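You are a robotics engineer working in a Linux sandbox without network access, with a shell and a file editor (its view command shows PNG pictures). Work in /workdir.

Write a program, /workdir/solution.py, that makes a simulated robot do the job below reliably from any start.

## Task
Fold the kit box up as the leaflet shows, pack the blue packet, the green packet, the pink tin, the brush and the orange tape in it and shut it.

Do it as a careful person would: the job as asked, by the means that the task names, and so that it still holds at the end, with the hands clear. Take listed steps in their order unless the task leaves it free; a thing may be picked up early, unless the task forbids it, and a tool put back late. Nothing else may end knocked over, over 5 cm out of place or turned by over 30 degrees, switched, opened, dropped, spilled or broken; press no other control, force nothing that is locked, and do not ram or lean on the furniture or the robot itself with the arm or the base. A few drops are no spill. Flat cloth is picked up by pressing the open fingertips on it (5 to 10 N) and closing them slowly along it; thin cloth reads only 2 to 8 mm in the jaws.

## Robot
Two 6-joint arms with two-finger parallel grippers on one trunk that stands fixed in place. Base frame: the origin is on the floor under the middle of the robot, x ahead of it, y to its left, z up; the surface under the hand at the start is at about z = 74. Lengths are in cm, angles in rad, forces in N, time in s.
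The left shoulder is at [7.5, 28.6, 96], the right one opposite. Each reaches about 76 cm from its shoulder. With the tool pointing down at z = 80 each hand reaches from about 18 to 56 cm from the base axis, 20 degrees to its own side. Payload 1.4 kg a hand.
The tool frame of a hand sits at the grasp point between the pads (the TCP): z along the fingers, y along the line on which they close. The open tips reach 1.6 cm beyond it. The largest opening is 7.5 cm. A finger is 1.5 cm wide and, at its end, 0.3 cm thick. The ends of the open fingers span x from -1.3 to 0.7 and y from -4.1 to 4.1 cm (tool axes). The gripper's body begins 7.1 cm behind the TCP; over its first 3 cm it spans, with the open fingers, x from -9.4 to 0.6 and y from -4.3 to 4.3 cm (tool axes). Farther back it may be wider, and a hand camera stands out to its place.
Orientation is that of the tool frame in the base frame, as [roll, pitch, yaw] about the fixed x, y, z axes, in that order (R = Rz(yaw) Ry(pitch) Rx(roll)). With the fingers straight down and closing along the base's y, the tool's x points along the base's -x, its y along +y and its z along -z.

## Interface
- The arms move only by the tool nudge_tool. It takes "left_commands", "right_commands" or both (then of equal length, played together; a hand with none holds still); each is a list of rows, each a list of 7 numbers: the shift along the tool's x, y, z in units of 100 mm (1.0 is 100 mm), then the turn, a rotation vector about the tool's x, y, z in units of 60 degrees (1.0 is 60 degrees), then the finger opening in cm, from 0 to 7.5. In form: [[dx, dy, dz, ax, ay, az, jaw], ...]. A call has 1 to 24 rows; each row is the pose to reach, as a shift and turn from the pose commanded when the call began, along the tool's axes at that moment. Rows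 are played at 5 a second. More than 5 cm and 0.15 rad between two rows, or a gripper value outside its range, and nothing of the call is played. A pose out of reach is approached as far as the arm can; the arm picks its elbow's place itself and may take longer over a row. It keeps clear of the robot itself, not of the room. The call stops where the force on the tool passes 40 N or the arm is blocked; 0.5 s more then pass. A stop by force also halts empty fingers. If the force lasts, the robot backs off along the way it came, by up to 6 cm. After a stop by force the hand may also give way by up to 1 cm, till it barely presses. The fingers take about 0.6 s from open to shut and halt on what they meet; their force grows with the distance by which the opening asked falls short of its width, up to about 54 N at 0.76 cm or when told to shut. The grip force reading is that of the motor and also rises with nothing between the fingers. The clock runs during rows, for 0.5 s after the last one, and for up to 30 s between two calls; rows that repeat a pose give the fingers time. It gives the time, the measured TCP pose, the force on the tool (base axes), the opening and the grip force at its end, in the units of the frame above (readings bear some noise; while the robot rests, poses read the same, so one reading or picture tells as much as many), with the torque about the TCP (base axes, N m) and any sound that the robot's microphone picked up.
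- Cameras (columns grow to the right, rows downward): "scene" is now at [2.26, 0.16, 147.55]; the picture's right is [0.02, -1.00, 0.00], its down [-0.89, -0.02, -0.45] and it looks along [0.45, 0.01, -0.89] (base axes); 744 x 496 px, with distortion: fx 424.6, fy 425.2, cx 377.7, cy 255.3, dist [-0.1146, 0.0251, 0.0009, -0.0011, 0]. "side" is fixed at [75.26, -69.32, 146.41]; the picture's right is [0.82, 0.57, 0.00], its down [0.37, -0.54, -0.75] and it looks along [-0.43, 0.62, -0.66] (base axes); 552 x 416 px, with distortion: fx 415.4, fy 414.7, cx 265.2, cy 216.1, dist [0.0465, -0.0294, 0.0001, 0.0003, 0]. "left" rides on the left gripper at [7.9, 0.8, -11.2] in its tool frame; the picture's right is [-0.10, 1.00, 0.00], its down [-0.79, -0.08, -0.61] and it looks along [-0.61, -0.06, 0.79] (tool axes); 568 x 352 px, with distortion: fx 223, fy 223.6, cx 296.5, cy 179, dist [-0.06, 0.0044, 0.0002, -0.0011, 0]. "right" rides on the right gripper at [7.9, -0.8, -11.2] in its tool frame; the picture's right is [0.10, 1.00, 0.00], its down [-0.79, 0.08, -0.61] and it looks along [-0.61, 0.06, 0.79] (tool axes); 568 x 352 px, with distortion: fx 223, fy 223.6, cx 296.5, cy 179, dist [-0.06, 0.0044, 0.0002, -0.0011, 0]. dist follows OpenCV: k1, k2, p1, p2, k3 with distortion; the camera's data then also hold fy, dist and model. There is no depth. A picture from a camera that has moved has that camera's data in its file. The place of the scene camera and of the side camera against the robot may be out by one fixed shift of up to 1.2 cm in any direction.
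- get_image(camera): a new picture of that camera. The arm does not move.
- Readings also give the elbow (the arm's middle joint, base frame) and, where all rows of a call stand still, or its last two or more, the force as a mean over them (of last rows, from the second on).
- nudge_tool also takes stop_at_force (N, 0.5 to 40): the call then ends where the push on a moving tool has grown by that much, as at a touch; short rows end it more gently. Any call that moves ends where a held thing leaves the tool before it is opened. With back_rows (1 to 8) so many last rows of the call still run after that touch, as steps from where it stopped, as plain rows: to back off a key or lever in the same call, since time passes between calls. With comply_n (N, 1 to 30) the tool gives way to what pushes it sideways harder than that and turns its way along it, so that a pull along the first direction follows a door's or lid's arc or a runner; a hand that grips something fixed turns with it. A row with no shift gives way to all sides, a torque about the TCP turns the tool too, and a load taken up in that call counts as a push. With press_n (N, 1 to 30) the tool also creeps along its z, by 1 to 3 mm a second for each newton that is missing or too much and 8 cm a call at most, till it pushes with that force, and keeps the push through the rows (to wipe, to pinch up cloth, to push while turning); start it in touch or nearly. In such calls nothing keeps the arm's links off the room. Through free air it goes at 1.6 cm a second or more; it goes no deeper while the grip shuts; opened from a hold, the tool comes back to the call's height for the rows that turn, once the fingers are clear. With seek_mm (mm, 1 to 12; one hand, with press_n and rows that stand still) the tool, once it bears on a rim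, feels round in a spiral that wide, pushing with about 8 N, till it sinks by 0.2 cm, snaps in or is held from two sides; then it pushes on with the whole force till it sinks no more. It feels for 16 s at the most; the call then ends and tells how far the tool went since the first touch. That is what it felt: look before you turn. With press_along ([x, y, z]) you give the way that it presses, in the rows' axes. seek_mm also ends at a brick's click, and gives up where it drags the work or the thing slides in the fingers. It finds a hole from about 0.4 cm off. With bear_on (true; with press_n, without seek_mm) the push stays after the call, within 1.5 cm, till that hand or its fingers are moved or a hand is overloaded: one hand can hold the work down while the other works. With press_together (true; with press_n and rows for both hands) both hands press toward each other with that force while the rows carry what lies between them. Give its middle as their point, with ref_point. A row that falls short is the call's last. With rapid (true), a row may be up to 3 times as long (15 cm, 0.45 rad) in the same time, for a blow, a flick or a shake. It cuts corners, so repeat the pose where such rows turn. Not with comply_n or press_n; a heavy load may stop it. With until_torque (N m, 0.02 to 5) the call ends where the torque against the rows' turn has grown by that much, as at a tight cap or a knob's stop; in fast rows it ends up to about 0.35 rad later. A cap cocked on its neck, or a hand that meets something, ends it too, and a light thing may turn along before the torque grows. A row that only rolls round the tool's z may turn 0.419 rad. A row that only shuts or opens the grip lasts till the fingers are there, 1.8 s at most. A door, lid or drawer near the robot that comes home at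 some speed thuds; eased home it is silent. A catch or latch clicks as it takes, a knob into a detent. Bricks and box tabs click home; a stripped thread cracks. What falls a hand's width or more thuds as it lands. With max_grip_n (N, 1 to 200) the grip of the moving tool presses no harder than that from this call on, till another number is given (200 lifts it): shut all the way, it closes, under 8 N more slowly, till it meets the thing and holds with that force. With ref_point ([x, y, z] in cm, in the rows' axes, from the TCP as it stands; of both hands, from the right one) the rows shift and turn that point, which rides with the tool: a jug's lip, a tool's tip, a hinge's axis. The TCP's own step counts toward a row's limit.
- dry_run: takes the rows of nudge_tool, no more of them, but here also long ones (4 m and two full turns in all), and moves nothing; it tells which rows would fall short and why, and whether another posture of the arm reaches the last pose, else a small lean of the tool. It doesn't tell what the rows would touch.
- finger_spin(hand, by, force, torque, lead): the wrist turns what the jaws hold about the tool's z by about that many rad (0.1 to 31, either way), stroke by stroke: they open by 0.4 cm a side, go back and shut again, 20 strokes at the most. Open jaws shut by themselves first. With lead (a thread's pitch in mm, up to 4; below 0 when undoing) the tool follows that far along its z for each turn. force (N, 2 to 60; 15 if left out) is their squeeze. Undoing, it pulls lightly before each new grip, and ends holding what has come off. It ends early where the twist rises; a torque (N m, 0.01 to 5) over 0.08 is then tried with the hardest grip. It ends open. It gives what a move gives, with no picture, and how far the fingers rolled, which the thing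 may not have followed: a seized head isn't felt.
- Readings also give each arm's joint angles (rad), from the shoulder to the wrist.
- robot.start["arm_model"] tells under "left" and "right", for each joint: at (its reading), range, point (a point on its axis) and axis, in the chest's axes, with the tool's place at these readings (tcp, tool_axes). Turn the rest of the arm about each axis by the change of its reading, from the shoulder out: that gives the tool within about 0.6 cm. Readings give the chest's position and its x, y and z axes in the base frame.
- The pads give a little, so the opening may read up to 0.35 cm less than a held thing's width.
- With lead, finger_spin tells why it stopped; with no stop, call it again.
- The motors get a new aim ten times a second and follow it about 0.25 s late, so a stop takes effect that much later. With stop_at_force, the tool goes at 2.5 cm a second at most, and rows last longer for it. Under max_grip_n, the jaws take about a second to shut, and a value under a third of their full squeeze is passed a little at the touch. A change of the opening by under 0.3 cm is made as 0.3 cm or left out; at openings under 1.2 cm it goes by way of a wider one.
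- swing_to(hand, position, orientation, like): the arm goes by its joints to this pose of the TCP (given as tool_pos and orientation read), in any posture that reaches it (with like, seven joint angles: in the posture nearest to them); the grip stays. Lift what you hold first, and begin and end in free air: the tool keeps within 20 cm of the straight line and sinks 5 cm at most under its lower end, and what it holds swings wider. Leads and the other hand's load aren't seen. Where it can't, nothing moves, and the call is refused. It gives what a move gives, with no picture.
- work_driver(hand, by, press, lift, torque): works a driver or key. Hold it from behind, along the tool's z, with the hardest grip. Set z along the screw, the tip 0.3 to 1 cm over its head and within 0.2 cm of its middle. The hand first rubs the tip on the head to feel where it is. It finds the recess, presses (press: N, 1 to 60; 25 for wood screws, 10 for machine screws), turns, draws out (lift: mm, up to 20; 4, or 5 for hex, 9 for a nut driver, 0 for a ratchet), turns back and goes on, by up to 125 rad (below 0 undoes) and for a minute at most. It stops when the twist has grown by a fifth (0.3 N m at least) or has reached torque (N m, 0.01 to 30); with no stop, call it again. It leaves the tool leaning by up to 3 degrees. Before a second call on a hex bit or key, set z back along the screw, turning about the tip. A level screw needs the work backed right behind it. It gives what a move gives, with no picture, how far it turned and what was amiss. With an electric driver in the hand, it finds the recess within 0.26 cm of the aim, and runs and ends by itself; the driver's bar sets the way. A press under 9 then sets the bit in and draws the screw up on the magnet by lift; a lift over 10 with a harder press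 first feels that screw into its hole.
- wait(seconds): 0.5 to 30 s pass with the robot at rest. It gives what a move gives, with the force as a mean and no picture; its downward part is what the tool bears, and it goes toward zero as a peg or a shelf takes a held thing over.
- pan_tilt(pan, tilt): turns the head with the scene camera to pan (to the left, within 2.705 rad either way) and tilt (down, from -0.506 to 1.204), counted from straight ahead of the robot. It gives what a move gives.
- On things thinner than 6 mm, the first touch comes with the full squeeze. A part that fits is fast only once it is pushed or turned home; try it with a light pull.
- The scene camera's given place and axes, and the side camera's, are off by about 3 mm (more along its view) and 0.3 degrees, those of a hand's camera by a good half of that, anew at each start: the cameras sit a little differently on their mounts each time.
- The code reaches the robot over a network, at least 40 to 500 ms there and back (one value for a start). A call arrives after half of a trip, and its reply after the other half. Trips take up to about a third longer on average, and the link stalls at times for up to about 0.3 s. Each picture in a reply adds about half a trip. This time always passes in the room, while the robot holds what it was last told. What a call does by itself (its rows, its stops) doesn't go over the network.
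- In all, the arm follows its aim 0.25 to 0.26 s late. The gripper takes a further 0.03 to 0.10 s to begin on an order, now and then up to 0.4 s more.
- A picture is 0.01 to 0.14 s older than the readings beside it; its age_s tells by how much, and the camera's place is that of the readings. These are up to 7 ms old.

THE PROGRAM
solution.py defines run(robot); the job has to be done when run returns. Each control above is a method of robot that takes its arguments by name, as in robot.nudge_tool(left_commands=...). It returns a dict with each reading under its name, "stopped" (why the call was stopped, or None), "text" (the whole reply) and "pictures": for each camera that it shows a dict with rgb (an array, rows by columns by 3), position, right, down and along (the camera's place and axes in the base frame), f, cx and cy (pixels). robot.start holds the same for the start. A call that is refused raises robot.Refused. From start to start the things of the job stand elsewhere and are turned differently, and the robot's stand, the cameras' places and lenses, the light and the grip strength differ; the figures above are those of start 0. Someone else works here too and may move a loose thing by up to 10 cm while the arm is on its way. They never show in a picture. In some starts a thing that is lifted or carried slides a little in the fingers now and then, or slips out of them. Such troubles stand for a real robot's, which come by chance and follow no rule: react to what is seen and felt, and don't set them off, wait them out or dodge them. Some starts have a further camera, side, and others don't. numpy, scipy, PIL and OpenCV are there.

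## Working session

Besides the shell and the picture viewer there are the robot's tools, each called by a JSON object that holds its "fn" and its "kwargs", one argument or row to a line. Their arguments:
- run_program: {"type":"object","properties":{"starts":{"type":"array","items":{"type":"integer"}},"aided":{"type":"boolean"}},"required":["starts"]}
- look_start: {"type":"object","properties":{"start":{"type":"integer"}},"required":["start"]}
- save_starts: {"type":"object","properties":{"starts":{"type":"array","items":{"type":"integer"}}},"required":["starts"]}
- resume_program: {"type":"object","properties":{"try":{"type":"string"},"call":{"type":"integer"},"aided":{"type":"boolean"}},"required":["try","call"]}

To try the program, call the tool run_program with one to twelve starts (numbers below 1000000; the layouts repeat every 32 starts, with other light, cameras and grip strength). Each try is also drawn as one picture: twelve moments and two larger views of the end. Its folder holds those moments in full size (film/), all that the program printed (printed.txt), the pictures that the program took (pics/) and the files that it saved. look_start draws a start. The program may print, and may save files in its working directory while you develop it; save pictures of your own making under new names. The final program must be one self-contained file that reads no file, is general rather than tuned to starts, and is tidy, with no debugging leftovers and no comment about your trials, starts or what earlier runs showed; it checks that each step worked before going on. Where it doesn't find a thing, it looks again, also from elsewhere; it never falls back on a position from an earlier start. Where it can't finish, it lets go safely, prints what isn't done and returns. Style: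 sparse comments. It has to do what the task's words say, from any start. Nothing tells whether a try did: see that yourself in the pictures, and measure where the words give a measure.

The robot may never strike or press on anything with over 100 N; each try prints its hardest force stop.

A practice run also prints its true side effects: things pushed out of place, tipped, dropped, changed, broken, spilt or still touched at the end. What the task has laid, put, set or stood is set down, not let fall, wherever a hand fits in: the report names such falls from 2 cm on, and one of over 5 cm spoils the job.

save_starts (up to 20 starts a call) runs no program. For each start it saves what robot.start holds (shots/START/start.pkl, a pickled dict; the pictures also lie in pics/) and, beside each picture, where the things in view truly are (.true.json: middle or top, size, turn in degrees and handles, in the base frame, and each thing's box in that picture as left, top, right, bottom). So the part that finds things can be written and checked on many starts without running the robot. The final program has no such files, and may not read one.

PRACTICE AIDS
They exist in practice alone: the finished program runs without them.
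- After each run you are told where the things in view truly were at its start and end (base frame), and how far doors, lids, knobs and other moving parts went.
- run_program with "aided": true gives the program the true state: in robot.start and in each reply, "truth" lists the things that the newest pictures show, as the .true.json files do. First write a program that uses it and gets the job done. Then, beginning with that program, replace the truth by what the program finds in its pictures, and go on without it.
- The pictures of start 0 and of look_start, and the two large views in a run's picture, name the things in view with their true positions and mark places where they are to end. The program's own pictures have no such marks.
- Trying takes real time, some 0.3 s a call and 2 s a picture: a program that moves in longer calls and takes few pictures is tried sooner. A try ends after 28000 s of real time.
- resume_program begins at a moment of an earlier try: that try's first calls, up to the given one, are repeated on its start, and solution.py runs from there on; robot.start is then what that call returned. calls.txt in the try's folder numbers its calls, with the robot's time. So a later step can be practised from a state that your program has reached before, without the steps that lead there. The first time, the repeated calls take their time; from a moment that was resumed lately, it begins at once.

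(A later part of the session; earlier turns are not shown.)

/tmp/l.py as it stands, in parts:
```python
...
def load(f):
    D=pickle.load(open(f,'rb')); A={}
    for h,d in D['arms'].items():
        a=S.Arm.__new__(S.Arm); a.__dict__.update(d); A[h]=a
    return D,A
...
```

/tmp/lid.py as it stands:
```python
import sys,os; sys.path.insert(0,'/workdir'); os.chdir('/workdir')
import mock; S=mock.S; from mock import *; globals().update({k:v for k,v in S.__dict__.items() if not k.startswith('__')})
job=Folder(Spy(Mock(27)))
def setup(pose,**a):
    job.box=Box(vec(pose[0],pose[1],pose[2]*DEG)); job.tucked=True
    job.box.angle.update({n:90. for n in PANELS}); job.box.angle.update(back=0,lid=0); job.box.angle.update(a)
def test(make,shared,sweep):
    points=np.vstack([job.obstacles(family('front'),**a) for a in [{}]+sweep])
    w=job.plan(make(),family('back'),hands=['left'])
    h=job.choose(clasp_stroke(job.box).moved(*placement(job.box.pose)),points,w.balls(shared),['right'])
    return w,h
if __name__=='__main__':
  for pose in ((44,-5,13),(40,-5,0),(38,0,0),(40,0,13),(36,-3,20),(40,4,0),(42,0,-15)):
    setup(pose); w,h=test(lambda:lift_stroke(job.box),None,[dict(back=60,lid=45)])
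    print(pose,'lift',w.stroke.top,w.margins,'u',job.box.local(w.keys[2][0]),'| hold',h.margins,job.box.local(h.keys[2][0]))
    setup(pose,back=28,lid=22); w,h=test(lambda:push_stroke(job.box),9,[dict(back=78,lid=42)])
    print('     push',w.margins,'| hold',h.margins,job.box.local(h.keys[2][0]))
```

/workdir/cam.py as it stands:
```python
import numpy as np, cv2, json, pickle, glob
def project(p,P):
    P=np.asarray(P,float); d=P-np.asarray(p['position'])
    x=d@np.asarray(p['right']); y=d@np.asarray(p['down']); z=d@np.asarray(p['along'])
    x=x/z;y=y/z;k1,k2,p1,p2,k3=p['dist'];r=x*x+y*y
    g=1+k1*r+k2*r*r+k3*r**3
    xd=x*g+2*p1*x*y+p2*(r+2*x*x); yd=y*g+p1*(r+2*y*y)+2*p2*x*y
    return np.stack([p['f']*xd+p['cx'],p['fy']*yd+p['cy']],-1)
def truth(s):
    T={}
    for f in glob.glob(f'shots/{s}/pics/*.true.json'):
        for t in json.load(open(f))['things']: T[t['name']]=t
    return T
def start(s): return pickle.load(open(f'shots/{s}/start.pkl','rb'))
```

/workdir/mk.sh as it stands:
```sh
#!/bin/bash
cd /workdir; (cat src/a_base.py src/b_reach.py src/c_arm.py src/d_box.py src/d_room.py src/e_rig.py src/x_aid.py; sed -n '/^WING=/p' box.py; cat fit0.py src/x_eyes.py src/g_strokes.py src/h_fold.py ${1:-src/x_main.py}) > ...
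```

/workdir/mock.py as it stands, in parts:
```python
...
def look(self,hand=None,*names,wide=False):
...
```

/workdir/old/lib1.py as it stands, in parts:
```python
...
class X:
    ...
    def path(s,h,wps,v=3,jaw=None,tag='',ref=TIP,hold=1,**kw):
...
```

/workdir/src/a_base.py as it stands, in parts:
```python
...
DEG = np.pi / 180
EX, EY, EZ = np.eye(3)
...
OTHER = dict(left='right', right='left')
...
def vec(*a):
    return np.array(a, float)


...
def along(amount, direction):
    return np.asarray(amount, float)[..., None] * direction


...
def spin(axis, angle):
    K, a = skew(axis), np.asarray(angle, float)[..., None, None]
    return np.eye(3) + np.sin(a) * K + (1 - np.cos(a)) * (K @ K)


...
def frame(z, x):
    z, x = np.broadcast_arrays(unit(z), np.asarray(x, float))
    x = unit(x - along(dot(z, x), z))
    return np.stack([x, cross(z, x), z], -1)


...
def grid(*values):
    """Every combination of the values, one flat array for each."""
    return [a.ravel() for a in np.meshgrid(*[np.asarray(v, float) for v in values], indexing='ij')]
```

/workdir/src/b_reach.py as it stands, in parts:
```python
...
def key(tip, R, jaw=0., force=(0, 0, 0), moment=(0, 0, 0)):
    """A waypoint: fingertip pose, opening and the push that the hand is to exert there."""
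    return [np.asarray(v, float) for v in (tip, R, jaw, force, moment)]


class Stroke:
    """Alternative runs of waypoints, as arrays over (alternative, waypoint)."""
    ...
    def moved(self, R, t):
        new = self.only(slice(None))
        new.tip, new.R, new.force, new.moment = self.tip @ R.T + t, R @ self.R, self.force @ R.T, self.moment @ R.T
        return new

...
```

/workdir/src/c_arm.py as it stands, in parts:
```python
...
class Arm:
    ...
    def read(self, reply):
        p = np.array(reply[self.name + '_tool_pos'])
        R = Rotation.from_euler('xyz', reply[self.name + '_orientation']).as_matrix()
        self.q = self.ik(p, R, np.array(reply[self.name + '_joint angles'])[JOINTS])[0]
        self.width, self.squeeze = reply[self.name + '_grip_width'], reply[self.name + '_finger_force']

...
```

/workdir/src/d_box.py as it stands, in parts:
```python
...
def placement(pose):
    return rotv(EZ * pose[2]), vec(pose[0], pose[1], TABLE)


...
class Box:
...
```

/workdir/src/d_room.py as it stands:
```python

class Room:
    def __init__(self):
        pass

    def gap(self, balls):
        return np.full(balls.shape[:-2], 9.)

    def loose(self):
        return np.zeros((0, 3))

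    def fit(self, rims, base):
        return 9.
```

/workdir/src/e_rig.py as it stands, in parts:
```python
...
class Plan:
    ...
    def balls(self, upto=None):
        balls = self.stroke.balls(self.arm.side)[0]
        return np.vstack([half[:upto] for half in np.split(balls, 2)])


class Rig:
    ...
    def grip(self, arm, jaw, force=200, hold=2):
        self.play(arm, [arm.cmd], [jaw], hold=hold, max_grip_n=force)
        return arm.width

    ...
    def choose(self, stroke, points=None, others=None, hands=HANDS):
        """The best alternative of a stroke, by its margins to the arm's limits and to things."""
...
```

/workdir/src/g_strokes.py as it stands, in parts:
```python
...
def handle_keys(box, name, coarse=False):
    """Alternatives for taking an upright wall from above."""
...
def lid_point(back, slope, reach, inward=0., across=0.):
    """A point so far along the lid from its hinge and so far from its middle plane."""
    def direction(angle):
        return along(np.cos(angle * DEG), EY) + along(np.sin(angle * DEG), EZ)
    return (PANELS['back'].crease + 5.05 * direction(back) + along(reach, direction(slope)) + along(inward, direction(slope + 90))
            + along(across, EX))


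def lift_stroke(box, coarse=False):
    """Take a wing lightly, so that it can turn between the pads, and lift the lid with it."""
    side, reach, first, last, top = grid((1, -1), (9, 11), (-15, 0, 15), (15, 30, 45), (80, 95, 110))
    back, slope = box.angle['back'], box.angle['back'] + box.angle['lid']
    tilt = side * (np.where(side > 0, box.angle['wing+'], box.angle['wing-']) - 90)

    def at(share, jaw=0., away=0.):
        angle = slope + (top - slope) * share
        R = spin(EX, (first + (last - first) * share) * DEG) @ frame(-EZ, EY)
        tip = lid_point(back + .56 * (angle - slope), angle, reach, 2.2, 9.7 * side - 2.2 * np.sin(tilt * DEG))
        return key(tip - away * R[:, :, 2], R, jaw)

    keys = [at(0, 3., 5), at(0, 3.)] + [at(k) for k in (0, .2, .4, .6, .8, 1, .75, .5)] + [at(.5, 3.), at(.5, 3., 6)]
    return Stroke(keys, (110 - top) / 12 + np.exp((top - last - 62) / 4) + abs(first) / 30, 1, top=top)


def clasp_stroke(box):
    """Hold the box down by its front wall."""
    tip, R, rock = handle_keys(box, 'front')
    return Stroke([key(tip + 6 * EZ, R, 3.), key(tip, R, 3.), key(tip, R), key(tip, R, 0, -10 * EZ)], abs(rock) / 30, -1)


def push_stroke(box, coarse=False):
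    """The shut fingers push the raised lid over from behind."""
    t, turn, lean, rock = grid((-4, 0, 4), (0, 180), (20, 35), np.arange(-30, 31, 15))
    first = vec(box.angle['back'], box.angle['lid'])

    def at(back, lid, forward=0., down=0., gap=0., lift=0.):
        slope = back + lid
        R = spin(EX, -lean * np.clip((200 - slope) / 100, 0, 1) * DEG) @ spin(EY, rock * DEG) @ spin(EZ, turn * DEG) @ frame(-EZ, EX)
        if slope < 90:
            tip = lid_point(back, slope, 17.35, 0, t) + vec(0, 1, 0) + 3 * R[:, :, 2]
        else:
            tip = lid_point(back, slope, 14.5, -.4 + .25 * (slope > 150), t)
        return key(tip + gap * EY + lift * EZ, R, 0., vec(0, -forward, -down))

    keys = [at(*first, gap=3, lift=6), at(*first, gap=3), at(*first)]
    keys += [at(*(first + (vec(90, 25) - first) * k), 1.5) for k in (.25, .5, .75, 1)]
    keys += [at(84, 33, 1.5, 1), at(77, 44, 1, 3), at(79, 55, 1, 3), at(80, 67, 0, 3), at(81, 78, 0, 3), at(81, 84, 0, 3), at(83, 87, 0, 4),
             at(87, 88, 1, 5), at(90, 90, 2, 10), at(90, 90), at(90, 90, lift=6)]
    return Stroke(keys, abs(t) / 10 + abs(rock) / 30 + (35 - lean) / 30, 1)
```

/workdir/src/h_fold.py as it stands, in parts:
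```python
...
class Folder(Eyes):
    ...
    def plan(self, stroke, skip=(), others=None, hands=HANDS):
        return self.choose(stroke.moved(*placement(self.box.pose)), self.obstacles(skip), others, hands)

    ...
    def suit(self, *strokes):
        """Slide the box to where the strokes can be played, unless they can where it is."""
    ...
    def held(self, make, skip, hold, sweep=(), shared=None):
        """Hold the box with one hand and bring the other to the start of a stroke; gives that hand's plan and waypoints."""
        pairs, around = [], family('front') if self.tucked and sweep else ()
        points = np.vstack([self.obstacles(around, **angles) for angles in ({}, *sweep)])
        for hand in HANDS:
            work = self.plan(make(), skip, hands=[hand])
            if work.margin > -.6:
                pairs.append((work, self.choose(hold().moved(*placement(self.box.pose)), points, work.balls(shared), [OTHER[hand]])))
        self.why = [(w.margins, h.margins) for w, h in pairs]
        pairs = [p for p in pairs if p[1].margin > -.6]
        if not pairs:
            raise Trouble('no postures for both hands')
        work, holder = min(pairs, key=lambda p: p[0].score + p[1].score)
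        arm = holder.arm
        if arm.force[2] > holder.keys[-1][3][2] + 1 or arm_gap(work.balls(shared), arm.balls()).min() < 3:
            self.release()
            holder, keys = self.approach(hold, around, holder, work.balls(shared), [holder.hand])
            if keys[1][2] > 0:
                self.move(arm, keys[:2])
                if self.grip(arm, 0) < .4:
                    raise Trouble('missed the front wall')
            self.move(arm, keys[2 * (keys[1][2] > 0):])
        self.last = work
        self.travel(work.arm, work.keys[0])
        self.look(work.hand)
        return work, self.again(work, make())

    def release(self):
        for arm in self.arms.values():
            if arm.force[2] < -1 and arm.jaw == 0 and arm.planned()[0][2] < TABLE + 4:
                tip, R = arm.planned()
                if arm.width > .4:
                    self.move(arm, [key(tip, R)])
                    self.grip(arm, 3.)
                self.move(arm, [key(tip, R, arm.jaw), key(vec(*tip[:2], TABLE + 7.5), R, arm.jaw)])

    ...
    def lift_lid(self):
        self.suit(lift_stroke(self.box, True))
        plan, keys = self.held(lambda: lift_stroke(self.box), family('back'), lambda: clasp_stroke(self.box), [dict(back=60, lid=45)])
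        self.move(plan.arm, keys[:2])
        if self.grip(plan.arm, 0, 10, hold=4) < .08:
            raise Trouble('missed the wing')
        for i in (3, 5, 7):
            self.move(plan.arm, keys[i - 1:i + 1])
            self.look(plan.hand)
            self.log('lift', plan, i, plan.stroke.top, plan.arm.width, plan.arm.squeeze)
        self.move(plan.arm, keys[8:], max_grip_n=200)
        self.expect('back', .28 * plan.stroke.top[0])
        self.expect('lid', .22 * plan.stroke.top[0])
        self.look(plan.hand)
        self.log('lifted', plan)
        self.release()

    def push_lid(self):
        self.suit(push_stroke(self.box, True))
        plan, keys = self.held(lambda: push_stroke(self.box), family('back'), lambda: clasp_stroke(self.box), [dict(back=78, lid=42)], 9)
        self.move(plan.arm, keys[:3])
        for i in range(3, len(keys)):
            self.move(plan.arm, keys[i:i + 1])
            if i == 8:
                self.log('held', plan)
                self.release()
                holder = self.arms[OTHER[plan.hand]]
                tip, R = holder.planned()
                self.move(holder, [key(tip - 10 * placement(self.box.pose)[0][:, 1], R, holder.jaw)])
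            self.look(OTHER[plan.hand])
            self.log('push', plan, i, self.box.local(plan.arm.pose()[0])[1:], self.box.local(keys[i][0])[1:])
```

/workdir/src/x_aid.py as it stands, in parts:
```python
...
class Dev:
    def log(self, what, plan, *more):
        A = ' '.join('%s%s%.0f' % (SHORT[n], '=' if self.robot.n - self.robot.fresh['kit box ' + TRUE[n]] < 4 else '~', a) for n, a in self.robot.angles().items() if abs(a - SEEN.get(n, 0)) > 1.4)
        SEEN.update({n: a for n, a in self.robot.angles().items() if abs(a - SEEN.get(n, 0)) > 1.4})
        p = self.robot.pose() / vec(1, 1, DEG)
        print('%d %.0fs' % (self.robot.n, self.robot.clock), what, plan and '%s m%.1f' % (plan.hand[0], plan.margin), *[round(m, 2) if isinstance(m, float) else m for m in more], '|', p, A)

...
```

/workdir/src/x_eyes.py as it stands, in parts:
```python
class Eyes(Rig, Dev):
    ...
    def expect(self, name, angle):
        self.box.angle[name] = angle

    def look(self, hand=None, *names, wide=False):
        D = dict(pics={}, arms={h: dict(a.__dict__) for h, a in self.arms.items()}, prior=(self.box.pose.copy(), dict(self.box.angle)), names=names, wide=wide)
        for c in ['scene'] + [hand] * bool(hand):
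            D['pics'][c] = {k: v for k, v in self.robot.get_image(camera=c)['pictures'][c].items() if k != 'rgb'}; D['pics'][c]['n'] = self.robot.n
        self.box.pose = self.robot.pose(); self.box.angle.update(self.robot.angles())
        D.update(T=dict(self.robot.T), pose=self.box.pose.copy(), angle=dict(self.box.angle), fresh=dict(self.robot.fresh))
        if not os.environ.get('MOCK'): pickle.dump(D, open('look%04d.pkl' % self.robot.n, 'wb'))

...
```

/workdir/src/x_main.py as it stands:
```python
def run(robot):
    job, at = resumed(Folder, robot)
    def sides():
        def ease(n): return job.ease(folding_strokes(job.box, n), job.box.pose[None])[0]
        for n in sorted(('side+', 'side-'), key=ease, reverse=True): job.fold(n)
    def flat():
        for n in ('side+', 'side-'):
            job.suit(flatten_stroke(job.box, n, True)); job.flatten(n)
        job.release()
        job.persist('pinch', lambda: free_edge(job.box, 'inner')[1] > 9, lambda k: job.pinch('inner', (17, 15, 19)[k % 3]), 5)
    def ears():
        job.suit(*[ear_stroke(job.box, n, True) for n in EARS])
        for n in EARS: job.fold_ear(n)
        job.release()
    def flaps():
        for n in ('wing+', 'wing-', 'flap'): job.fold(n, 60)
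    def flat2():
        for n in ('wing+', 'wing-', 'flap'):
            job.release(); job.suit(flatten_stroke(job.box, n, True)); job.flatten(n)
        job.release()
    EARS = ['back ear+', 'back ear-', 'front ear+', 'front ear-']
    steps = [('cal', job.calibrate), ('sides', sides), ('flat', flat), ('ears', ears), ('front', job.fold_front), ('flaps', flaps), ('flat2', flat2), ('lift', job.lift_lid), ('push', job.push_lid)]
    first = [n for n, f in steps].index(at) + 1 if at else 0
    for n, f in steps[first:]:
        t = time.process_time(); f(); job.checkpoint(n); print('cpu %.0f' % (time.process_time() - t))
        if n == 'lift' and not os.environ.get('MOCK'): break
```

```bash
cd /workdir; cat > /tmp/e3.py <<'EOF'
from sys import path; path.append('/tmp'); from sub import *
sub(H, """            work = self.plan(make(), skip, hands=[hand])
            if work.margin > -.6:
                pairs.append((work, self.choose(hold().moved(*placement(self.box.pose)), points, work.balls(shared), [OTHER[hand]])))
        self.why = [(w.margins, h.margins) for w, h in pairs]
        pairs = [p for p in pairs if p[1].margin > -.6]
""", """            work = self.plan(make(), skip, hands=[hand])
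            if work.margin > -.6:
                stroke = hold().moved(*placement(self.box.pose))
                holder = self.choose(stroke, points, work.balls(shared), [OTHER[hand]])
                pairs.append((work, holder))
                if holder.margin < 1 and not shared:
                    pairs.append((self.plan(make(), skip, holder.balls(), [hand]), holder))
                    pairs[-1] = pairs[-1][0], self.choose(stroke, points, pairs[-1][0].balls(), [OTHER[hand]])
        pairs = [p for p in pairs if min(p[0].margin, p[1].margin) > -.6]
""")
g = open(G).read()
a, b = g.index("def lift_stroke"), g.index("def clasp_stroke")
g = g[:a] + '''def lift_stroke(box, coarse=False):
    """Take a wing lightly, so that it can turn between the pads, and lift the lid with it."""
    side, reach, first, last, top = grid((1, -1), (9, 11), (-15, 0), (0, 10, 20, 30), (66, 76, 86))
    back, slope = box.angle['back'], box.angle['back'] + box.angle['lid']
    tilt = side * (np.where(side > 0, box.angle['wing+'], box.angle['wing-']) - 90)

    def at(share, jaw=0., away=0.):
        angle = slope + (top - slope) * share
        R = spin(EX, (first + (last - first) * share) * DEG) @ frame(-EZ, EY)
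        tip = lid_point(back + .56 * (angle - slope), angle, reach, 2.2, 9.7 * side - 2.2 * np.sin(tilt * DEG))
        return key(tip - away * R[:, :, 2], R, jaw)

    keys = [at(0, 3., 5), at(0, 3.)] + [at(k) for k in (0, .2, .4, .6, .8, 1, .75, .5)] + [at(.5, 3.), at(.5, 3., 6)]
    return Stroke(keys, (86 - top) / 10 + np.exp((top - last - 62) / 4) + abs(first) / 30, 1, top=top)


''' + g[b:]
g = g.replace("grid((-4, 0, 4), (0, 180), (20, 35), np.arange(-30, 31, 15))", "grid((-4, 0, 4), (0, 90, 180), (20, 35), np.arange(-30, 31, 15))")
g = g.replace("abs(rock) / 30 + (35 - lean) / 30, 1)", "abs(rock) / 30 + (54 - lean - 19 * (turn == 90)) / 20, 1)")
open(G, 'w').write(g)
sub(H, "[dict(back=60, lid=45)]", "[dict(back=50, lid=40)]")
EOF
python3 /tmp/e3.py; ./mk.sh; python3 /tmp/lid.py;  python3 mock.py 27 2>&1 | tail -26
```

```text
(44, -5, 13) lift [66.] [ 5.6  8.8  6.4 19.5 14.8  9.  15.6 11.7] u [-9.7 23.2  2.3] | hold [ 3.   6.8  6.7 20.7 37.9  9.  16.2  3.8  2.6] [-0.  -8.8  3. ]
     push [ 1.2  5.7  6.1 19.3 13.6  9.  20.   4.6] | hold [ 3.   6.8  6.7 20.7 37.9  9.  16.2  3.2  3.8] [-0.  -8.8  3. ]
(40, -5, 0) lift [76.] [ 3.3  8.8  6.2 19.5 16.   9.  15.6 11.7] u [-9.7 23.2  2.3] | hold [ 4.2  6.8  6.7 20.7 35.5  9.  16.2 -0.   0.6] [ 5.  -8.8  3. ]
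     push [ 2.3  5.1  6.2 23.3 20.9  9.  19.6  3.7] | hold [ 8.7  6.8  6.7 20.7 25.5  9.  16.2  3.2  3. ] [ 0.  -8.8  3. ]
(38, 0, 0) lift [86.] [ 1.8  8.8  6.  19.5 12.   9.  15.6 11.7] u [-9.7 23.2  2.3] | hold [ 9.6  8.3  6.6 19.9 25.1  9.  17.8 -0.  -3.2] [ 5.  -8.8  3. ]
     push [ 1.2  6.1  6.4 25.2 31.4  9.  19.5  4.2] | hold [ 2.7  4.5  6.8 16.  28.8  9.  13.3  1.6  2.2] [ 0.  -8.8  3. ]
(40, 0, 13) lift [76.] [ 3.7  8.8  6.1 19.5  6.8  9.  15.6 11.7] u [-9.7 23.2  2.3] | hold [ 4.4  6.8  6.7 20.7 29.9  9.  16.2  3.8 -0.7] [-0.  -8.8  3. ]
     push [ 2.2  5.1  6.2 23.3 18.7  9.  19.5  3.5] | hold [ 4.4  6.8  6.7 20.7 29.9  9.  16.2  3.2  1. ] [-0.  -8.8  3. ]
(36, -3, 20) lift [66.] [ 4.5  8.8  6.4 19.5 30.2  9.  15.6 11.7] u [ 9.7 23.2  2.3] | hold [ 8.1  6.8  6.7 20.7 24.5  9.  16.2  3.8  0.7] [-0.  -8.8  3. ]
     push [ 1.1  5.1  6.2 23.3  2.8  9.  19.3  3.5] | hold [ 8.1  6.8  6.7 20.7 24.5  9.  16.2  3.2  1. ] [-0.  -8.8  3. ]
(40, 4, 0) lift [86.] [ 3.4  8.8  6.2 19.5 16.   9.  15.6 11.7] u [-9.7 23.2  2.3] | hold [ 5.9  8.3  6.7 19.9 29.1  9.  17.8 -0.  -3. ] [ 5.  -8.8  3. ]
     push [ 2.2  6.1  6.5 25.2 35.4  9.  19.4  4.2] | hold [ 0.5  6.8  6.6 20.7 35.5  9.  16.2 -0.   1.9] [ 5.  -8.8  3. ]
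(42, 0, -15) lift [86.] [ 4.6  8.8  6.4 19.5 20.7  9.  15.6 11.7] u [-9.7 23.2  2.3] | hold [ 8.5  8.3  6.7 19.9 29.   9.  17.7 -0.  -2.2] [ 5.  -8.8  3. ]
     push [ 4.   5.1  6.5 23.3 26.6  9.  19.8  3.5] | hold [ 7.3  6.8  6.7 20.7 25.5  9.  16.2  3.2  1. ] [-0.  -8.8  3. ]
234 581s pinch l m1.9 flap 0.22 0.22 | [44.3 -5.6 13. ] fla=10
241 592s pinch l m1.9 flap 0.22 0.22 | [44.3 -5.6 13. ] fla=18
248 609s roll l m1.1 flap [151.] 0.22 | [44.3 -5.6 13. ] fla=79
checkpoint flaps call 249
cpu 4
255 629s   flat l m3.7 [ 2.2 26.6 -3.2] [0.5 0.8 3. ] | [44.3 -5.6 13. ] 
256 631s flatten l m3.7 wing+ | [44.3 -5.6 13. ] w+=90
263 655s   flat l m4.6 [-5.7 23.7 -1.3] [-1.3  0.2  3. ] | [44.3 -5.6 13. ] 
264 658s flatten l m4.6 wing- | [44.3 -5.6 13. ] w-=90
271 679s   flat l m4.6 [ 0.1 27.6 -1.9] [-0.7  0.7  3.1] | [44.3 -5.6 13. ] 
272 682s flatten l m4.6 flap | [44.3 -5.6 13. ] fla=90
checkpoint flat2 call 274
cpu 2
Traceback (most recent call last):
  File "/workdir/mock.py", line 49, in <module>
    m=Mock(int(sys.argv[1])); S.run(m); print('calls',m.n,'time',round(m.t))
                              ~~~~~^^^
  File "/workdir/solution.py", line 1406, in run
    t = time.process_time(); f(); job.checkpoint(n); print('cpu %.0f' % (time.process_time() - t))
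                             ~^^
  File "/workdir/solution.py", line 1352, in lift_lid
    plan, keys = self.held(lambda: lift_stroke(self.box), family('back'), lambda: clasp_stroke(self.box), [dict(back=50, lid=40)])
                 ~~~~~~~~~^^^^^^^^^^^^^^^^^^^^^^^^^^^^^^^^^^^^^^^^^^^^^^^^^^^^^^^^^^^^^^^^^^^^^^^^^^^^^^^^^^^^^^^^^^^^^^^^^^^^^^^^
  File "/workdir/solution.py", line 1257, in held
    raise Trouble('missed the front wall')
sol.Trouble: missed the front wall
```

```bash
cd /workdir; python3 - <<'EOF'
from sys import path; path.append('/tmp'); from sub import *
sub(H, "if self.grip(arm, 0) < .4:", "if self.grip(arm, 0) < .08:")
sub(H, "if arm.width > .4:", "if arm.width > .08:")
sub(M, "        if n == 'lift' and not os.environ.get('MOCK'): break\n", "")
EOF
./mk.sh; python3 mock.py 27 2>&1 | tail -26
```

```text
cpu 2
305 731s lift l m5.3 3 [66.] 0.22 0.2 | [44.3 -5.6 13. ] 
306 732s lift l m5.3 5 [66.] 0.22 0.2 | [44.3 -5.6 13. ] 
307 734s lift l m5.3 7 [66.] 0.22 0.2 | [44.3 -5.6 13. ] 
308 737s lifted l m5.3 | [44.3 -5.6 13. ] bac=18 lid=15
checkpoint lift call 312
cpu 0
321 760s push l m2.0 3 [22.5 15.8] [23. 15.] | [44.3 -5.6 13. ] 
322 762s push l m2.0 4 [15.9 18.9] [16.4 18.8] | [44.3 -5.6 13. ] 
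323 763s push l m2.0 5 [ 9.4 19.5] [10.  19.4] | [44.3 -5.6 13. ] 
324 765s push l m2.0 6 [ 2.7 18.4] [ 3.4 18.5] | [44.3 -5.6 13. ] 
325 766s push l m2.0 7 [ 3.2 17.5] [ 3.5 18.3] | [44.3 -5.6 13. ] 
326 767s held l m2.0 | [44.3 -5.6 13. ] 
330 774s push l m2.0 8 [ 4.  15.6] [ 3.2 17.7] | [44.3 -5.6 13. ] 
331 775s push l m2.0 9 [ 1.1 13.7] [ 0.3 15.8] | [44.3 -5.6 13. ] 
332 776s push l m2.0 10 [-0.5 10.9] [-1.9 13.4] | [44.3 -5.6 13. ] 
333 778s push l m2.0 11 [-2.1  8. ] [-3.5 10.5] | [44.3 -5.6 13. ] 
334 779s push l m2.0 12 [-2.6  6.6] [-4.  9.] | [44.3 -5.6 13. ] 
335 780s push l m2.0 13 [-2.7  4.9] [-4.5  7.8] | [44.3 -5.6 13. ] 
336 781s push l m2.0 14 [-3.7  3.5] [-5.   6.6] | [44.3 -5.6 13. ] 
337 782s push l m2.0 15 [-3.   0.3] [-5.4  5.4] | [44.3 -5.6 13. ] 
338 784s push l m2.0 16 [-5.9  6.7] [-5.4  5.4] | [44.3 -5.6 13. ] 
339 785s push l m2.0 17 [-5.5 13.2] [-5.4 11.3] | [44.3 -5.6 13. ] 
checkpoint push call 340
cpu 0
calls 340 time 785
```

{"fn": "resume_program", "kwargs": {
  "try": "046_start27",
  "call": 429,
  "aided": true
}}

```text
start 27: the program ran to its end; ended at 1210 s after 317 calls; force stops 0; side effects: none; picture: runs/051_start27/film.png
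truly, at the start (base frame, cm): kit box middle [44.3, -5.6, 74.1], turned 5.0 degrees; blue packet middle [36.0, -42.2, 74.9], turned -77.0 degrees; kit box inside top [44.3, -5.4, 74.3], turned 5.0 degrees; green packet middle [52.5, -47.4, 74.9], turned 61.0 degrees; pink tin middle [57.8, -34.0, 74.8], turned 19.0 degrees; brush middle [42.0, 37.0, 74.9], turned -46.0 degrees; orange tape middle [62.8, 32.6, 74.9], turned -150.0 degrees; kit box lid flap middle [41.6, 28.0, 74.1], turned to 0.0 degrees (shut 90.0, open 0.0); kit box left lid wing middle [30.8, 16.7, 74.1], turned to 0.0 degrees (shut 90.0, open 0.0); kit box lid middle [42.5, 17.3, 74.1], turned to 0.0 degrees (shut 90.0, open 0.0); kit box left front ear middle [32.6, -18.3, 74.1], turned to -0.0 degrees (shut 90.0, open 0.0); kit box inner wall middle [45.7, -23.0, 74.1], turned to -0.0 degrees (shut 90.0, open 0.0); kit box right lid wing middle [54.1, 18.6, 74.1], turned to 0.0 degrees (shut 90.0, open 0.0); kit box wall top middle [45.4, -20.1, 74.1], turned to -0.0 degrees (shut 90.0, open 0.0); kit box left back ear middle [30.7, 5.1, 74.1], turned to 0.0 degrees (shut 90.0, open 0.0)
truly, at the end (base frame, cm): kit box middle [43.0, -8.5, 74.2], turned 6.0 degrees; blue packet middle [36.0, -42.2, 74.9], turned -77.0 degrees; kit box inside top [43.0, -8.3, 74.3], turned 6.0 degrees; green packet middle [52.5, -47.4, 74.9], turned 61.0 degrees; pink tin middle [57.8, -34.0, 74.8], turned 19.0 degrees; brush middle [42.0, 37.0, 74.9], turned -46.0 degrees; orange tape middle [62.8, 32.6, 74.9], turned -150.0 degrees; kit box wall top middle [44.0, -17.3, 79.3], turned to 78.4 degrees (shut 90.0, open 0.0); kit box left front ear middle [36.8, -18.1, 76.7], turned to 89.6 degrees (shut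 90.0, open 0.0); kit box inner wall middle [43.9, -16.9, 76.9], turned to 100.6 degrees (shut 90.0, open 0.0); kit box left side middle [32.9, -9.6, 76.7], turned to 89.8 degrees (shut 90.0, open 0.0); kit box front wall middle [44.0, -17.6, 76.7], turned to 89.6 degrees (shut 90.0, open 0.0); kit box right front ear middle [51.2, -16.5, 76.8], turned to 89.6 degrees (shut 90.0, open 0.0); kit box left back ear middle [34.8, -0.2, 76.7], turned to 83.1 degrees (shut 90.0, open 0.0); kit box right side middle [53.2, -7.4, 76.7], turned to 88.8 degrees (shut 90.0, open 0.0); kit box back wall middle [41.8, 3.1, 74.2], turned to -0.3 degrees (shut 90.0, open 0.0)
truly, parts that move: kit box lid flap turns from 90 (shut) to 0 (open) degrees: 0 at the start, 0 to 172 on the way, 92.2 at the end; kit box left lid wing turns from 90 (shut) to 0 (open) degrees: 0 at the start, 0 to 172 on the way, 91 at the end; kit box lid turns from 90 (shut) to 0 (open) degrees: 0 at the start, -1.7 to 36.2 on the way, 8.4 at the end; kit box left front ear turns from 90 (shut) to 0 (open) degrees: -0 at the start, -0 to 91.1 on the way, 89.6 at the end; kit box inner wall turns from 90 (shut) to 0 (open) degrees: -0 at the start, -0.1 to 111.1 on the way, 100.6 at the end; kit box right lid wing turns from 90 (shut) to 0 (open) degrees: 0 at the start, 0 to 172 on the way, 92.6 at the end; kit box wall top turns from 90 (shut) to 0 (open) degrees: -0 at the start, -0 to 95.1 on the way, 78.4 at the end; kit box left back ear turns from 90 (shut) to 0 (open) degrees: 0 at the start, 0 to 83.8 on the way, 83.1 at the end
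s roll l m0.3 wing+ [151.] 0.22 | [36.5 -7.4 17. ] w+=78
554 943s slide r m6.4 [36.5 -7.4  0.3] [42.5 -7.4  0.2] | [42.7 -7.4 10. ] 
567 970s pinch l m1.9 wing- 5.83 3.74 | [42.7 -7.4 10. ] w-=13
579 989s pinch l m1.9 wing- 5.76 4.25 | [43.3 -7.5  8. ] w-=26
    587 the left forearm leant on something, up to 4 N
    588 the left forearm leant on something, up to 5 N
590 1006s roll l m1.9 wing- [145.] 0.22 | [42.2 -8.9  5. ] w-=75
602 1030s pinch l m1.9 flap 5.44 3.74 | [42.1 -9.1  5. ] fla=16
613 1048s roll l m0.2 flap [151.] 0.18 | [42.9 -8.1  6. ] fla=79 be+=74
checkpoint flaps call 614
cpu 4
624 1070s   flat l m2.5 [ 6.1 24.7  0.5] [ -1.7  -0.9 -18.9] | [43.  -8.1  6. ] w+=172
627 1072s flatten l m2.5 wing+ | [43.  -8.1  6. ] w+=93
638 1097s   flat l m4.6 [-6.6 24.6  0.7] [  2.3   0.4 -13.6] | [43.  -8.1  6. ] w-=172
641 1099s flatten l m4.6 wing- | [43.  -8.1  6. ] w-=92
652 1121s   flat l m4.6 [-0.2 28.   0.6] [  0.2  -0.9 -15. ] | [43.  -8.1  6. ] fla=172
655 1124s flatten l m4.6 flap | [43.  -8.1  6. ] fla=92
checkpoint flat2 call 657
cpu 3
672 1150s lift l m5.2 3 [66.] 0.29 11.8 | [43.  -8.4  6. ] fro=90 lid=-2 w-=91
675 1152s lift l m5.2 5 [66.] 0.29 12.1 | [43.  -8.4  6. ] lid=11
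678 1154s lift l m5.2 7 [66.] 0.29 12.5 | [43.  -8.5  6. ] top=82 lid=36
681 1157s lifted l m5.2 | [43.  -8.4  6. ] top=79 inn=101 s+=89
checkpoint lift call 685
cpu 0
699 1181s push l m1.9 3 [22.8 14.6] [23.1 14.3] | [43.  -8.5  6. ] lid=8 be+~75
702 1183s push l m1.9 4 [16.3 18.7] [16.6 18.4] | [43.  -8.5  6. ] 
705 1185s push l m1.9 5 [ 9.9 19.5] [10.2 19.3] | [43.1 -8.5  6. ] 
708 1187s push l m1.9 6 [ 2.9 18.7] [ 3.4 18.5] | [43.1 -8.5  6. ] 
711 1188s push l m1.9 7 [ 3.4 17.8] [ 3.5 18.3] | [43.1 -8.5  6. ] 
712 1189s held l m1.9 | [43.1 -8.5  6. ] bac=-2
718 1196s push l m1.9 8 [ 4.1 15.9] [ 3.2 17.7] | [43.1 -8.5  6. ] 
721 1197s push l m1.9 9 [ 1.3 13.9] [ 0.3 15.8] | [43.1 -8.5  6. ] 
724 1198s push l m1.9 10 [-0.3 11.3] [-1.9 13.4] | [43.1 -8.5  6. ] 
727 1200s push l m1.9 11 [-1.9  8.4] [-3.5 10.5] | [43.1 -8.5  6. ] 
730 1201s push l m1.9 12 [-2.3  7.1] [-4.  9.] | [43.1 -8.5  6. ] 
733 1203s push l m1.9 13 [-2.6  5.5] [-4.5  7.8] | [43.1 -8.5  6. ] 
736 1204s push l m1.9 14 [-3.6  4.1] [-5.   6.6] | [43.1 -8.5  6. ] 
739 1205s push l m1.9 15 [-2.8  1.1] [-5.3  5.4] | [43.  -8.5  6. ] bac=-0
742 1207s push l m1.9 16 [-5.1  5.2] [-5.3  5.4] | [43.  -8.5  6. ] 
745 1209s push l m1.9 17 [-5.1 11. ] [-5.3 11.3] | [43.  -8.5  6. ] 
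checkpoint push call 746
cpu 1
```

```bash
cd /workdir; head -22 runs/051_start27/printed.txt; ls runs/051_start27/pics | grep png | tail -48 | head -16; python3 - <<'EOF'
import pickle,glob
for f in sorted(glob.glob('runs/051_start27/look06[6-9]*.pkl')):
    D=pickle.load(open(f,'rb')); print(f[-8:], {k:D['T'][k]['now'] for k in ('kit box back wall','kit box lid','kit box left lid wing')}, D['fresh']['kit box back wall'], D['T']['kit box'].get('centre'), D['T']['kit box lid']['centre'])
EOF
```

```text
resumed /workdir/ck/046_start27_ears.pkl
rolling the front wall over: the panel is not between the fingers
rolling the front wall over: the panel is not between the fingers
484 828s raise r m2.7 | [36.7 -7.  14. ] fro=41 top=16 inn=7 s+~91 fe+=81 be+=81 s-~91 fe-~84 be-=84
494 843s tuck r m5.1 -0.24 [-0.1 -7.9  1.9] 2.05 49.4 | [36.7 -7.  14. ] fro=89 top=95 inn=65 fe+=90 fe-=90
495 845s rock r m5.1 1.66 | [36.7 -7.  14. ] top=82 inn=84 bac=4
496 847s rock r m5.1 1.33 | [36.7 -7.  14. ] top=74 inn=98
497 849s rock r m5.1 0.86 | [36.7 -7.  14. ] top=71 inn=109 bac=2
    502 heard: click, click
502 858s stroke r m5.1 9 0.9 [-0.1 -8.6  3. ] [  1.3  -0.6 -25.7] | [36.7 -7.  14. ] top=81 inn=100 bac=-0
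507 862s tucked r m5.1 True | [36.7 -7.  14. ] 
checkpoint front call 509
cpu 3
522 891s pinch l m1.9 wing+ 5.18 2.45 | [36.4 -7.7 15. ] w+=10
534 911s pinch l m1.9 wing+ 4.86 3.89 | [35.4 -8.1 16. ] w+=18
545 927s roll l m0.3 wing+ [151.] 0.22 | [36.5 -7.4 17. ] w+=78
554 943s slide r m6.4 [36.5 -7.4  0.3] [42.5 -7.4  0.2] | [42.7 -7.4 10. ] 
567 970s pinch l m1.9 wing- 5.83 3.74 | [42.7 -7.4 10. ] w-=13
579 989s pinch l m1.9 wing- 5.76 4.25 | [43.3 -7.5  8. ] w-=26
    587 the left forearm leant on something, up to 4 N
    588 the left forearm leant on something, up to 5 N
590 1006s roll l m1.9 wing- [145.] 0.22 | [42.2 -8.9  5. ] w-=75
707_scene.png
708_left.png
713_scene.png
714_right.png
719_scene.png
720_left.png
724_scene.png
725_left.png
727_scene.png
728_left.png
730_scene.png
731_left.png
733_scene.png
734_left.png
741_scene.png
742_right.png
0661.pkl {'kit box back wall': 0.0, 'kit box lid': -0.0, 'kit box left lid wing': 92.2} 658 [43.0, -8.1, 74.1] [40.6, 14.7, 74.2]
0667.pkl {'kit box back wall': 0.0, 'kit box lid': -0.0, 'kit box left lid wing': 92.2} 658 [43.0, -8.4, 74.1] [40.7, 14.4, 74.1]
0672.pkl {'kit box back wall': 0.0, 'kit box lid': -1.7, 'kit box left lid wing': 90.8} 658 [43.0, -8.4, 74.4] [40.7, 14.3, 76.5]
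0675.pkl {'kit box back wall': 0.0, 'kit box lid': 11.3, 'kit box left lid wing': 90.9} 658 [43.0, -8.4, 74.8] [40.7, 13.1, 80.9]
0678.pkl {'kit box back wall': 0.0, 'kit box lid': 36.1, 'kit box left lid wing': 90.9} 658 [43.0, -8.5, 74.9] [40.9, 10.3, 84.3]
0681.pkl {'kit box back wall': 0.0, 'kit box lid': 36.1, 'kit box left lid wing': 91.0} 658 [43.0, -8.4, 74.3] [40.9, 10.3, 84.3]
0689.pkl {'kit box back wall': 0.0, 'kit box lid': 36.1, 'kit box left lid wing': 91.0} 658 [43.0, -8.5, 74.2] [40.9, 10.3, 84.3]
0695.pkl {'kit box back wall': 0.0, 'kit box lid': 36.1, 'kit box left lid wing': 91.0} 658 [43.0, -8.5, 74.2] [40.9, 10.3, 84.3]
0699.pkl {'kit box back wall': 0.0, 'kit box lid': 8.4, 'kit box left lid wing': 91.0} 658 [43.0, -8.5, 74.2] [40.6, 14.2, 75.2]
```

View /workdir/runs/051_start27/film.png

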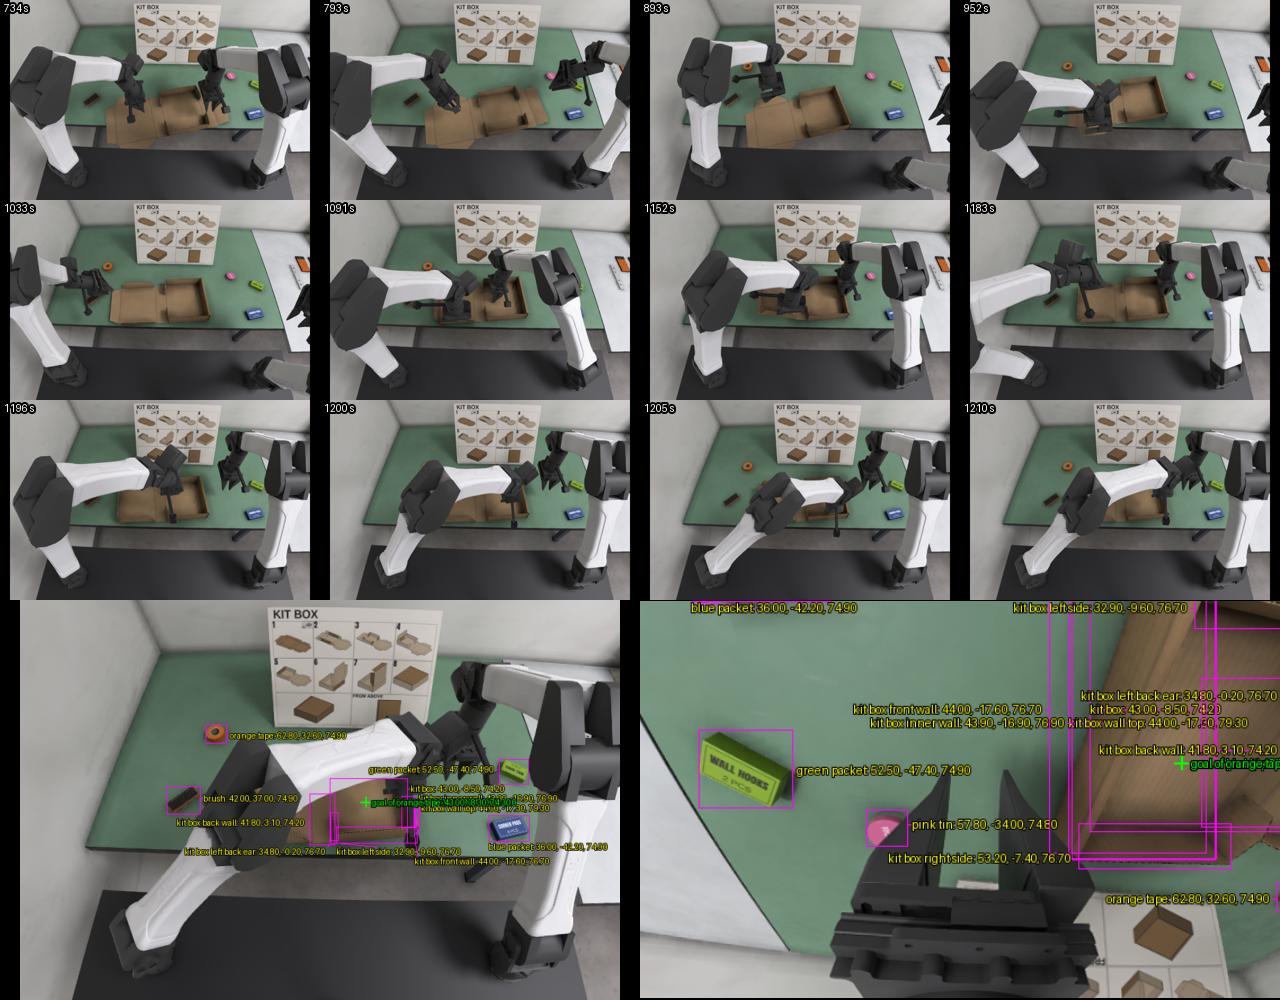

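```bash
cd /workdir; cat > /tmp/e4.py <<'EOF'
from sys import path; path.append('/tmp'); from sub import *
g = open(G).read()
a = g.index("def lift_stroke")
g = g[:a] + '''def lift_stroke(box, coarse=False):
    """Take a wing lightly, so that it can turn between the pads, and lift the lid with it."""
    side, reach, first, last, top = grid((1, -1), (7.5, 9.5), (-15, 0), (0, 10, 20, 30), (66, 76, 86))
    back, slope = box.angle['back'], box.angle['back'] + box.angle['lid']
    tilt = side * (np.where(side > 0, box.angle['wing+'], box.angle['wing-']) - 90)

    def at(share, load=0., jaw=0., away=0.):
        angle = slope + (top - slope) * share
        R = spin(EX, (first + (last - first) * share) * DEG) @ frame(-EZ, EY)
        tip = lid_point(back + .75 * (angle - slope), angle, reach, 2.2, 9.7 * side - 2.2 * np.sin(tilt * DEG))
        return key(tip - away * R[:, :, 2], R, jaw, load * (lid_point(0, angle, .8, 1) - lid_point(0, angle, 0)))

    keys = [at(0, 0, 3., 5), at(0, 0, 3.), at(0)] + [at(k, 2 + 1.5 * k) for k in (.2, .4, .6, .8, 1)]
    keys += [at(.7, 1), at(.4), at(.4, 0, 3.), at(.4, 0, 3., 6)]
    return Stroke(keys, (86 - top) / 8 + np.exp((top - last - 62) / 4) + abs(first) / 30, 1, top=top)


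def clasp_stroke(box):
    """Hold the box down by its front wall."""
    tip, R, rock = handle_keys(box, 'front')
    return Stroke([key(tip + 6 * EZ, R, 3.), key(tip, R, 3.), key(tip, R), key(tip, R, 0, -12 * EZ, -60 * EX)], abs(rock) / 30, -1)


def push_stroke(box, coarse=False):
    """The shut fingers reach under the lid's end, push it over and press it down."""
    t, first_lean, last_turn, last_lean = grid((-4, 0, 4), (35, 43, 50), (-60, -30, 0, 30, 60), (0, 15, 30))
    first = vec(box.angle['back'], box.angle['lid'])
    depth = np.clip((lid_point(first[0], first.sum(), 17.35)[2] - 2.8) / np.cos(first_lean * DEG), 1.5, 3.5)

    def at(back, lid, push=0., down=0., gap=0., lift=0.):
        slope = back + lid
        share = np.clip((slope - 45) / 110, 0, 1)
        lean = first_lean + (last_lean - first_lean) * share
        R = spin(EX, -lean * DEG) @ spin(EZ, last_turn * share * DEG) @ frame(-EZ, -EY)
        under = lid_point(back, slope, 17.35, -.15, t) + along(depth, R[:, :, 2])
        corner = np.where((slope < 90 - lean)[:, None], under, lid_point(back, slope, 17.35 - depth, -.15, t))
        normal = lid_point(back, slope, 0, 1) - lid_point(back, slope, 0)
        tip = corner - along(.65 * np.clip(4 * R[:, :, 0] @ normal, -1, 1), R[:, :, 0])
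        return key(tip + gap * EY + lift * EZ, R, 0., push * normal - down * EZ)

    keys = [at(*first, gap=6, lift=6), at(*first, gap=6), at(*first, gap=1.5)]
    keys += [at(*(first + (vec(76, 39) - first) * k), 1.5 + k) for k in (.2, .4, .6, .8, 1)]
    keys += [at(71, 51, 1, 2.5), at(73, 60, .5, 3), at(76, 70, 0, 3), at(78, 80, 0, 3), at(80, 85, 0, 3), at(83, 88, 0, 4),
             at(87, 89, 0, 6), at(90, 90, 0, 10), at(90, 90), at(90, 90, lift=6)]
    return Stroke(keys, abs(t) / 10 + abs(last_turn) / 60 + np.exp((50 - first.sum() - first_lean + 12) / 8) + last_lean / 40, 1)
'''
open(G, 'w').write(g)
sub(H, "[dict(back=78, lid=42)], 9)", "[dict(back=72, lid=50)], 9)")
sub(H, """        self.expect('back', .28 * plan.stroke.top[0])
        self.expect('lid', .22 * plan.stroke.top[0])
        self.look(plan.hand)
        self.log('lifted', plan)
        self.release()
""", """        self.expect('back', .6 * (.75 * plan.stroke.top[0] - 20))
        self.look(plan.hand)
        self.log('lifted', plan)
""")
sub(H, """        self.suit(push_stroke(self.box, True))
""", "")
sub(H, "self.suit(lift_stroke(self.box, True))", "later = Box(self.box.pose)\n        later.angle['back'] = 20.\n        self.suit(lift_stroke(self.box, True), push_stroke(later, True))")
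s = open('/workdir/src/x_eyes.py').read()
s = s.replace("for c in ['scene'] + [hand] * bool(hand):", "for c in ['scene'] + [hand] * bool(hand) + ['side'] * ('side' in self.robot.start.get('cams', 'side') and self.tucked and not os.environ.get('MOCK')):")
open('/workdir/src/x_eyes.py', 'w').write(s)
s = open('/tmp/lid.py').read()
s = s.replace("back=28,lid=22", "back=20,lid=0").replace("back=78,lid=42", "back=72,lid=50")
open('/tmp/lid.py', 'w').write(s)
EOF
python3 /tmp/e4.py; ./mk.sh; python3 /tmp/lid.py;  python3 mock.py 27 2>&1 | tail -26; python3 -c "
from cam import start
print([s for s in range(32) if 'side' in start(s)['pictures']])"
```

```text
(44, -5, 13) lift [66.] [ 4.8  7.   6.1 19.5 15.4  9.  15.6 11.7] u [-9.7 21.7  2.3] | hold [ 3.   6.4  6.7 20.7 37.9  9.  16.2  3.8  0.7] [-0.  -8.8  3. ]
     push [ 0.1  4.6  6.3  6.6 22.5  9.   6.7  4.3] | hold [ 3.   6.4  6.7 20.7 37.9  9.  16.2  3.7  3.5] [-0.  -8.8  3. ]
(40, -5, 0) lift [76.] [ 2.4  7.   5.8 19.5 16.   9.  15.6 11.7] u [-9.7 21.7  2.3] | hold [ 4.2  6.4  6.7 20.7 35.5  9.  16.2 -0.  -0.7] [ 5.  -8.8  3. ]
     push [ 3.7  4.6  6.4  6.6 33.   9.   6.   4.3] | hold [ 8.7  6.4  6.7 20.7 25.5  9.  16.2  3.7  4. ] [ 0.  -8.8  3. ]
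(38, 0, 0) lift [86.] [ 1.   7.   5.5 19.5 12.   9.  15.6 11.7] u [-9.7 21.7  2.3] | hold [ 4.   6.4  6.7 20.7 31.5  9.  16.2 -0.  -4.3] [ 5.  -8.8  3. ]
     push [ 3.7  6.8  6.4  6.6 29.6  9.   5.6  4.6] | hold [ 8.2  6.4  6.7 20.7 21.5  9.  16.2  3.7  1.8] [ 0.  -8.8  3. ]
(40, 0, 13) lift [76.] [ 3.   7.   5.8 19.5  7.4  9.  15.6 11.7] u [-9.7 21.7  2.3] | hold [-0.2  6.4  6.5 20.7 39.6  9.  16.2 -0.  -1.3] [ 5.  -8.8  3. ]
     push [ 0.8  6.8  6.1  6.6 14.5  9.   5.8  4.6] | hold [ 4.4  6.4  6.7 20.7 29.9  9.  16.2  3.7  1.6] [-0.  -8.8  3. ]
(36, -3, 20) lift [66.] [ 3.5  7.   6.1 19.5 31.2  9.  15.6 11.7] u [ 9.7 21.7  2.3] | hold [14.3  8.2  6.5 19.9 18.4  9.  18.   5.5  1.3] [-0.  -8.8  3. ]
     push [3.1 5.  5.7 6.6 3.1 9.  6.1 5. ] | hold [ 8.1  6.4  6.7 20.7 24.5  9.  16.2  3.7  4.3] [-0.  -8.8  3. ]
(40, 4, 0) lift [86.] [ 2.7  7.   5.9 19.5 16.   9.  15.6 11.7] u [-9.7 21.7  2.3] | hold [ 5.9  8.2  6.7 19.9 29.1  9.  17.8 -0.  -4.3] [ 5.  -8.8  3. ]
     push [ 1.8  6.8  6.3  6.6 25.6  9.   5.3  4.9] | hold [ 4.6  6.4  6.7 20.7 25.5  9.  16.2  3.7  4.5] [ 0.  -8.8  3. ]
(42, 0, -15) lift [86.] [ 3.8  7.   6.3 19.5 19.6  9.  15.6 11.7] u [-9.7 21.7  2.3] | hold [-2.6  3.6  6.5 16.  42.1  9.  13.4 -0.  -2.3] [ 5.  -8.8  3. ]
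     push [-2.4  6.8  6.  11.7 30.1  9.   9.9  6.2] | hold [ 7.3  6.4  6.7 20.7 25.5  9.  16.2  3.7  1.7] [-0.  -8.8  3. ]
cpu 2
305 731s lift l m4.4 3 [66.] 0.22 0.2 | [44.3 -5.6 13. ] 
306 733s lift l m4.4 5 [66.] 0.22 0.2 | [44.3 -5.6 13. ] 
307 735s lift l m4.4 7 [66.] 0.22 0.2 | [44.3 -5.6 13. ] 
308 737s lifted l m4.4 | [44.3 -5.6 13. ] bac=18
checkpoint lift call 309
cpu 0
313 749s push l m3.0 3 [24.6 11.5] [25.2 10.2] | [44.3 -5.6 13. ] 
314 751s push l m3.0 4 [20.6 15.6] [21.1 14.5] | [44.3 -5.6 13. ] 
315 752s push l m3.0 5 [15.5 18.4] [16.1 17.1] | [44.3 -5.6 13. ] 
316 754s push l m3.0 6 [10.  17.8] [10.6 18.1] | [44.3 -5.6 13. ] 
317 755s push l m3.0 7 [ 4.7 16.4] [ 5.1 17.4] | [44.3 -5.6 13. ] 
318 757s held l m3.0 | [44.3 -5.6 13. ] 
322 763s push l m3.0 8 [ 4.7 14.1] [ 4.  16.5] | [44.3 -5.6 13. ] 
323 764s push l m3.0 9 [ 2.6 12.3] [ 1.5 15.1] | [44.3 -5.6 13. ] 
324 766s push l m3.0 10 [ 0.2 10.1] [-1.  12.9] | [44.3 -5.6 13. ] 
325 767s push l m3.0 11 [-1.3  7.6] [-2.7 10.5] | [44.3 -5.6 13. ] 
326 768s push l m3.0 12 [-2.8  6.3] [-3.5  8.9] | [44.3 -5.6 13. ] 
327 769s push l m3.0 13 [-2.9  4.3] [-4.1  7.6] | [44.3 -5.6 13. ] 
328 770s push l m3.0 14 [-2.4  2. ] [-4.6  6.5] | [44.3 -5.6 13. ] 
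329 772s push l m3.0 15 [-0.7 -1.2] [-5.   5.5] | [44.3 -5.6 13. ] 
330 773s push l m3.0 16 [-6.2  7.4] [-5.   5.5] | [44.3 -5.6 13. ] 
331 775s push l m3.0 17 [-5.4 13.4] [-5.  11.5] | [44.3 -5.6 13. ] 
checkpoint push call 332
cpu 0
calls 332 time 775
[0, 1, 2, 3, 4, 5, 6, 7, 8, 9, 10, 11, 12, 13, 14, 15, 16, 17, 18, 19, 20, 21, 22, 23, 24, 25, 26, 27, 28, 29, 30, 31]
```

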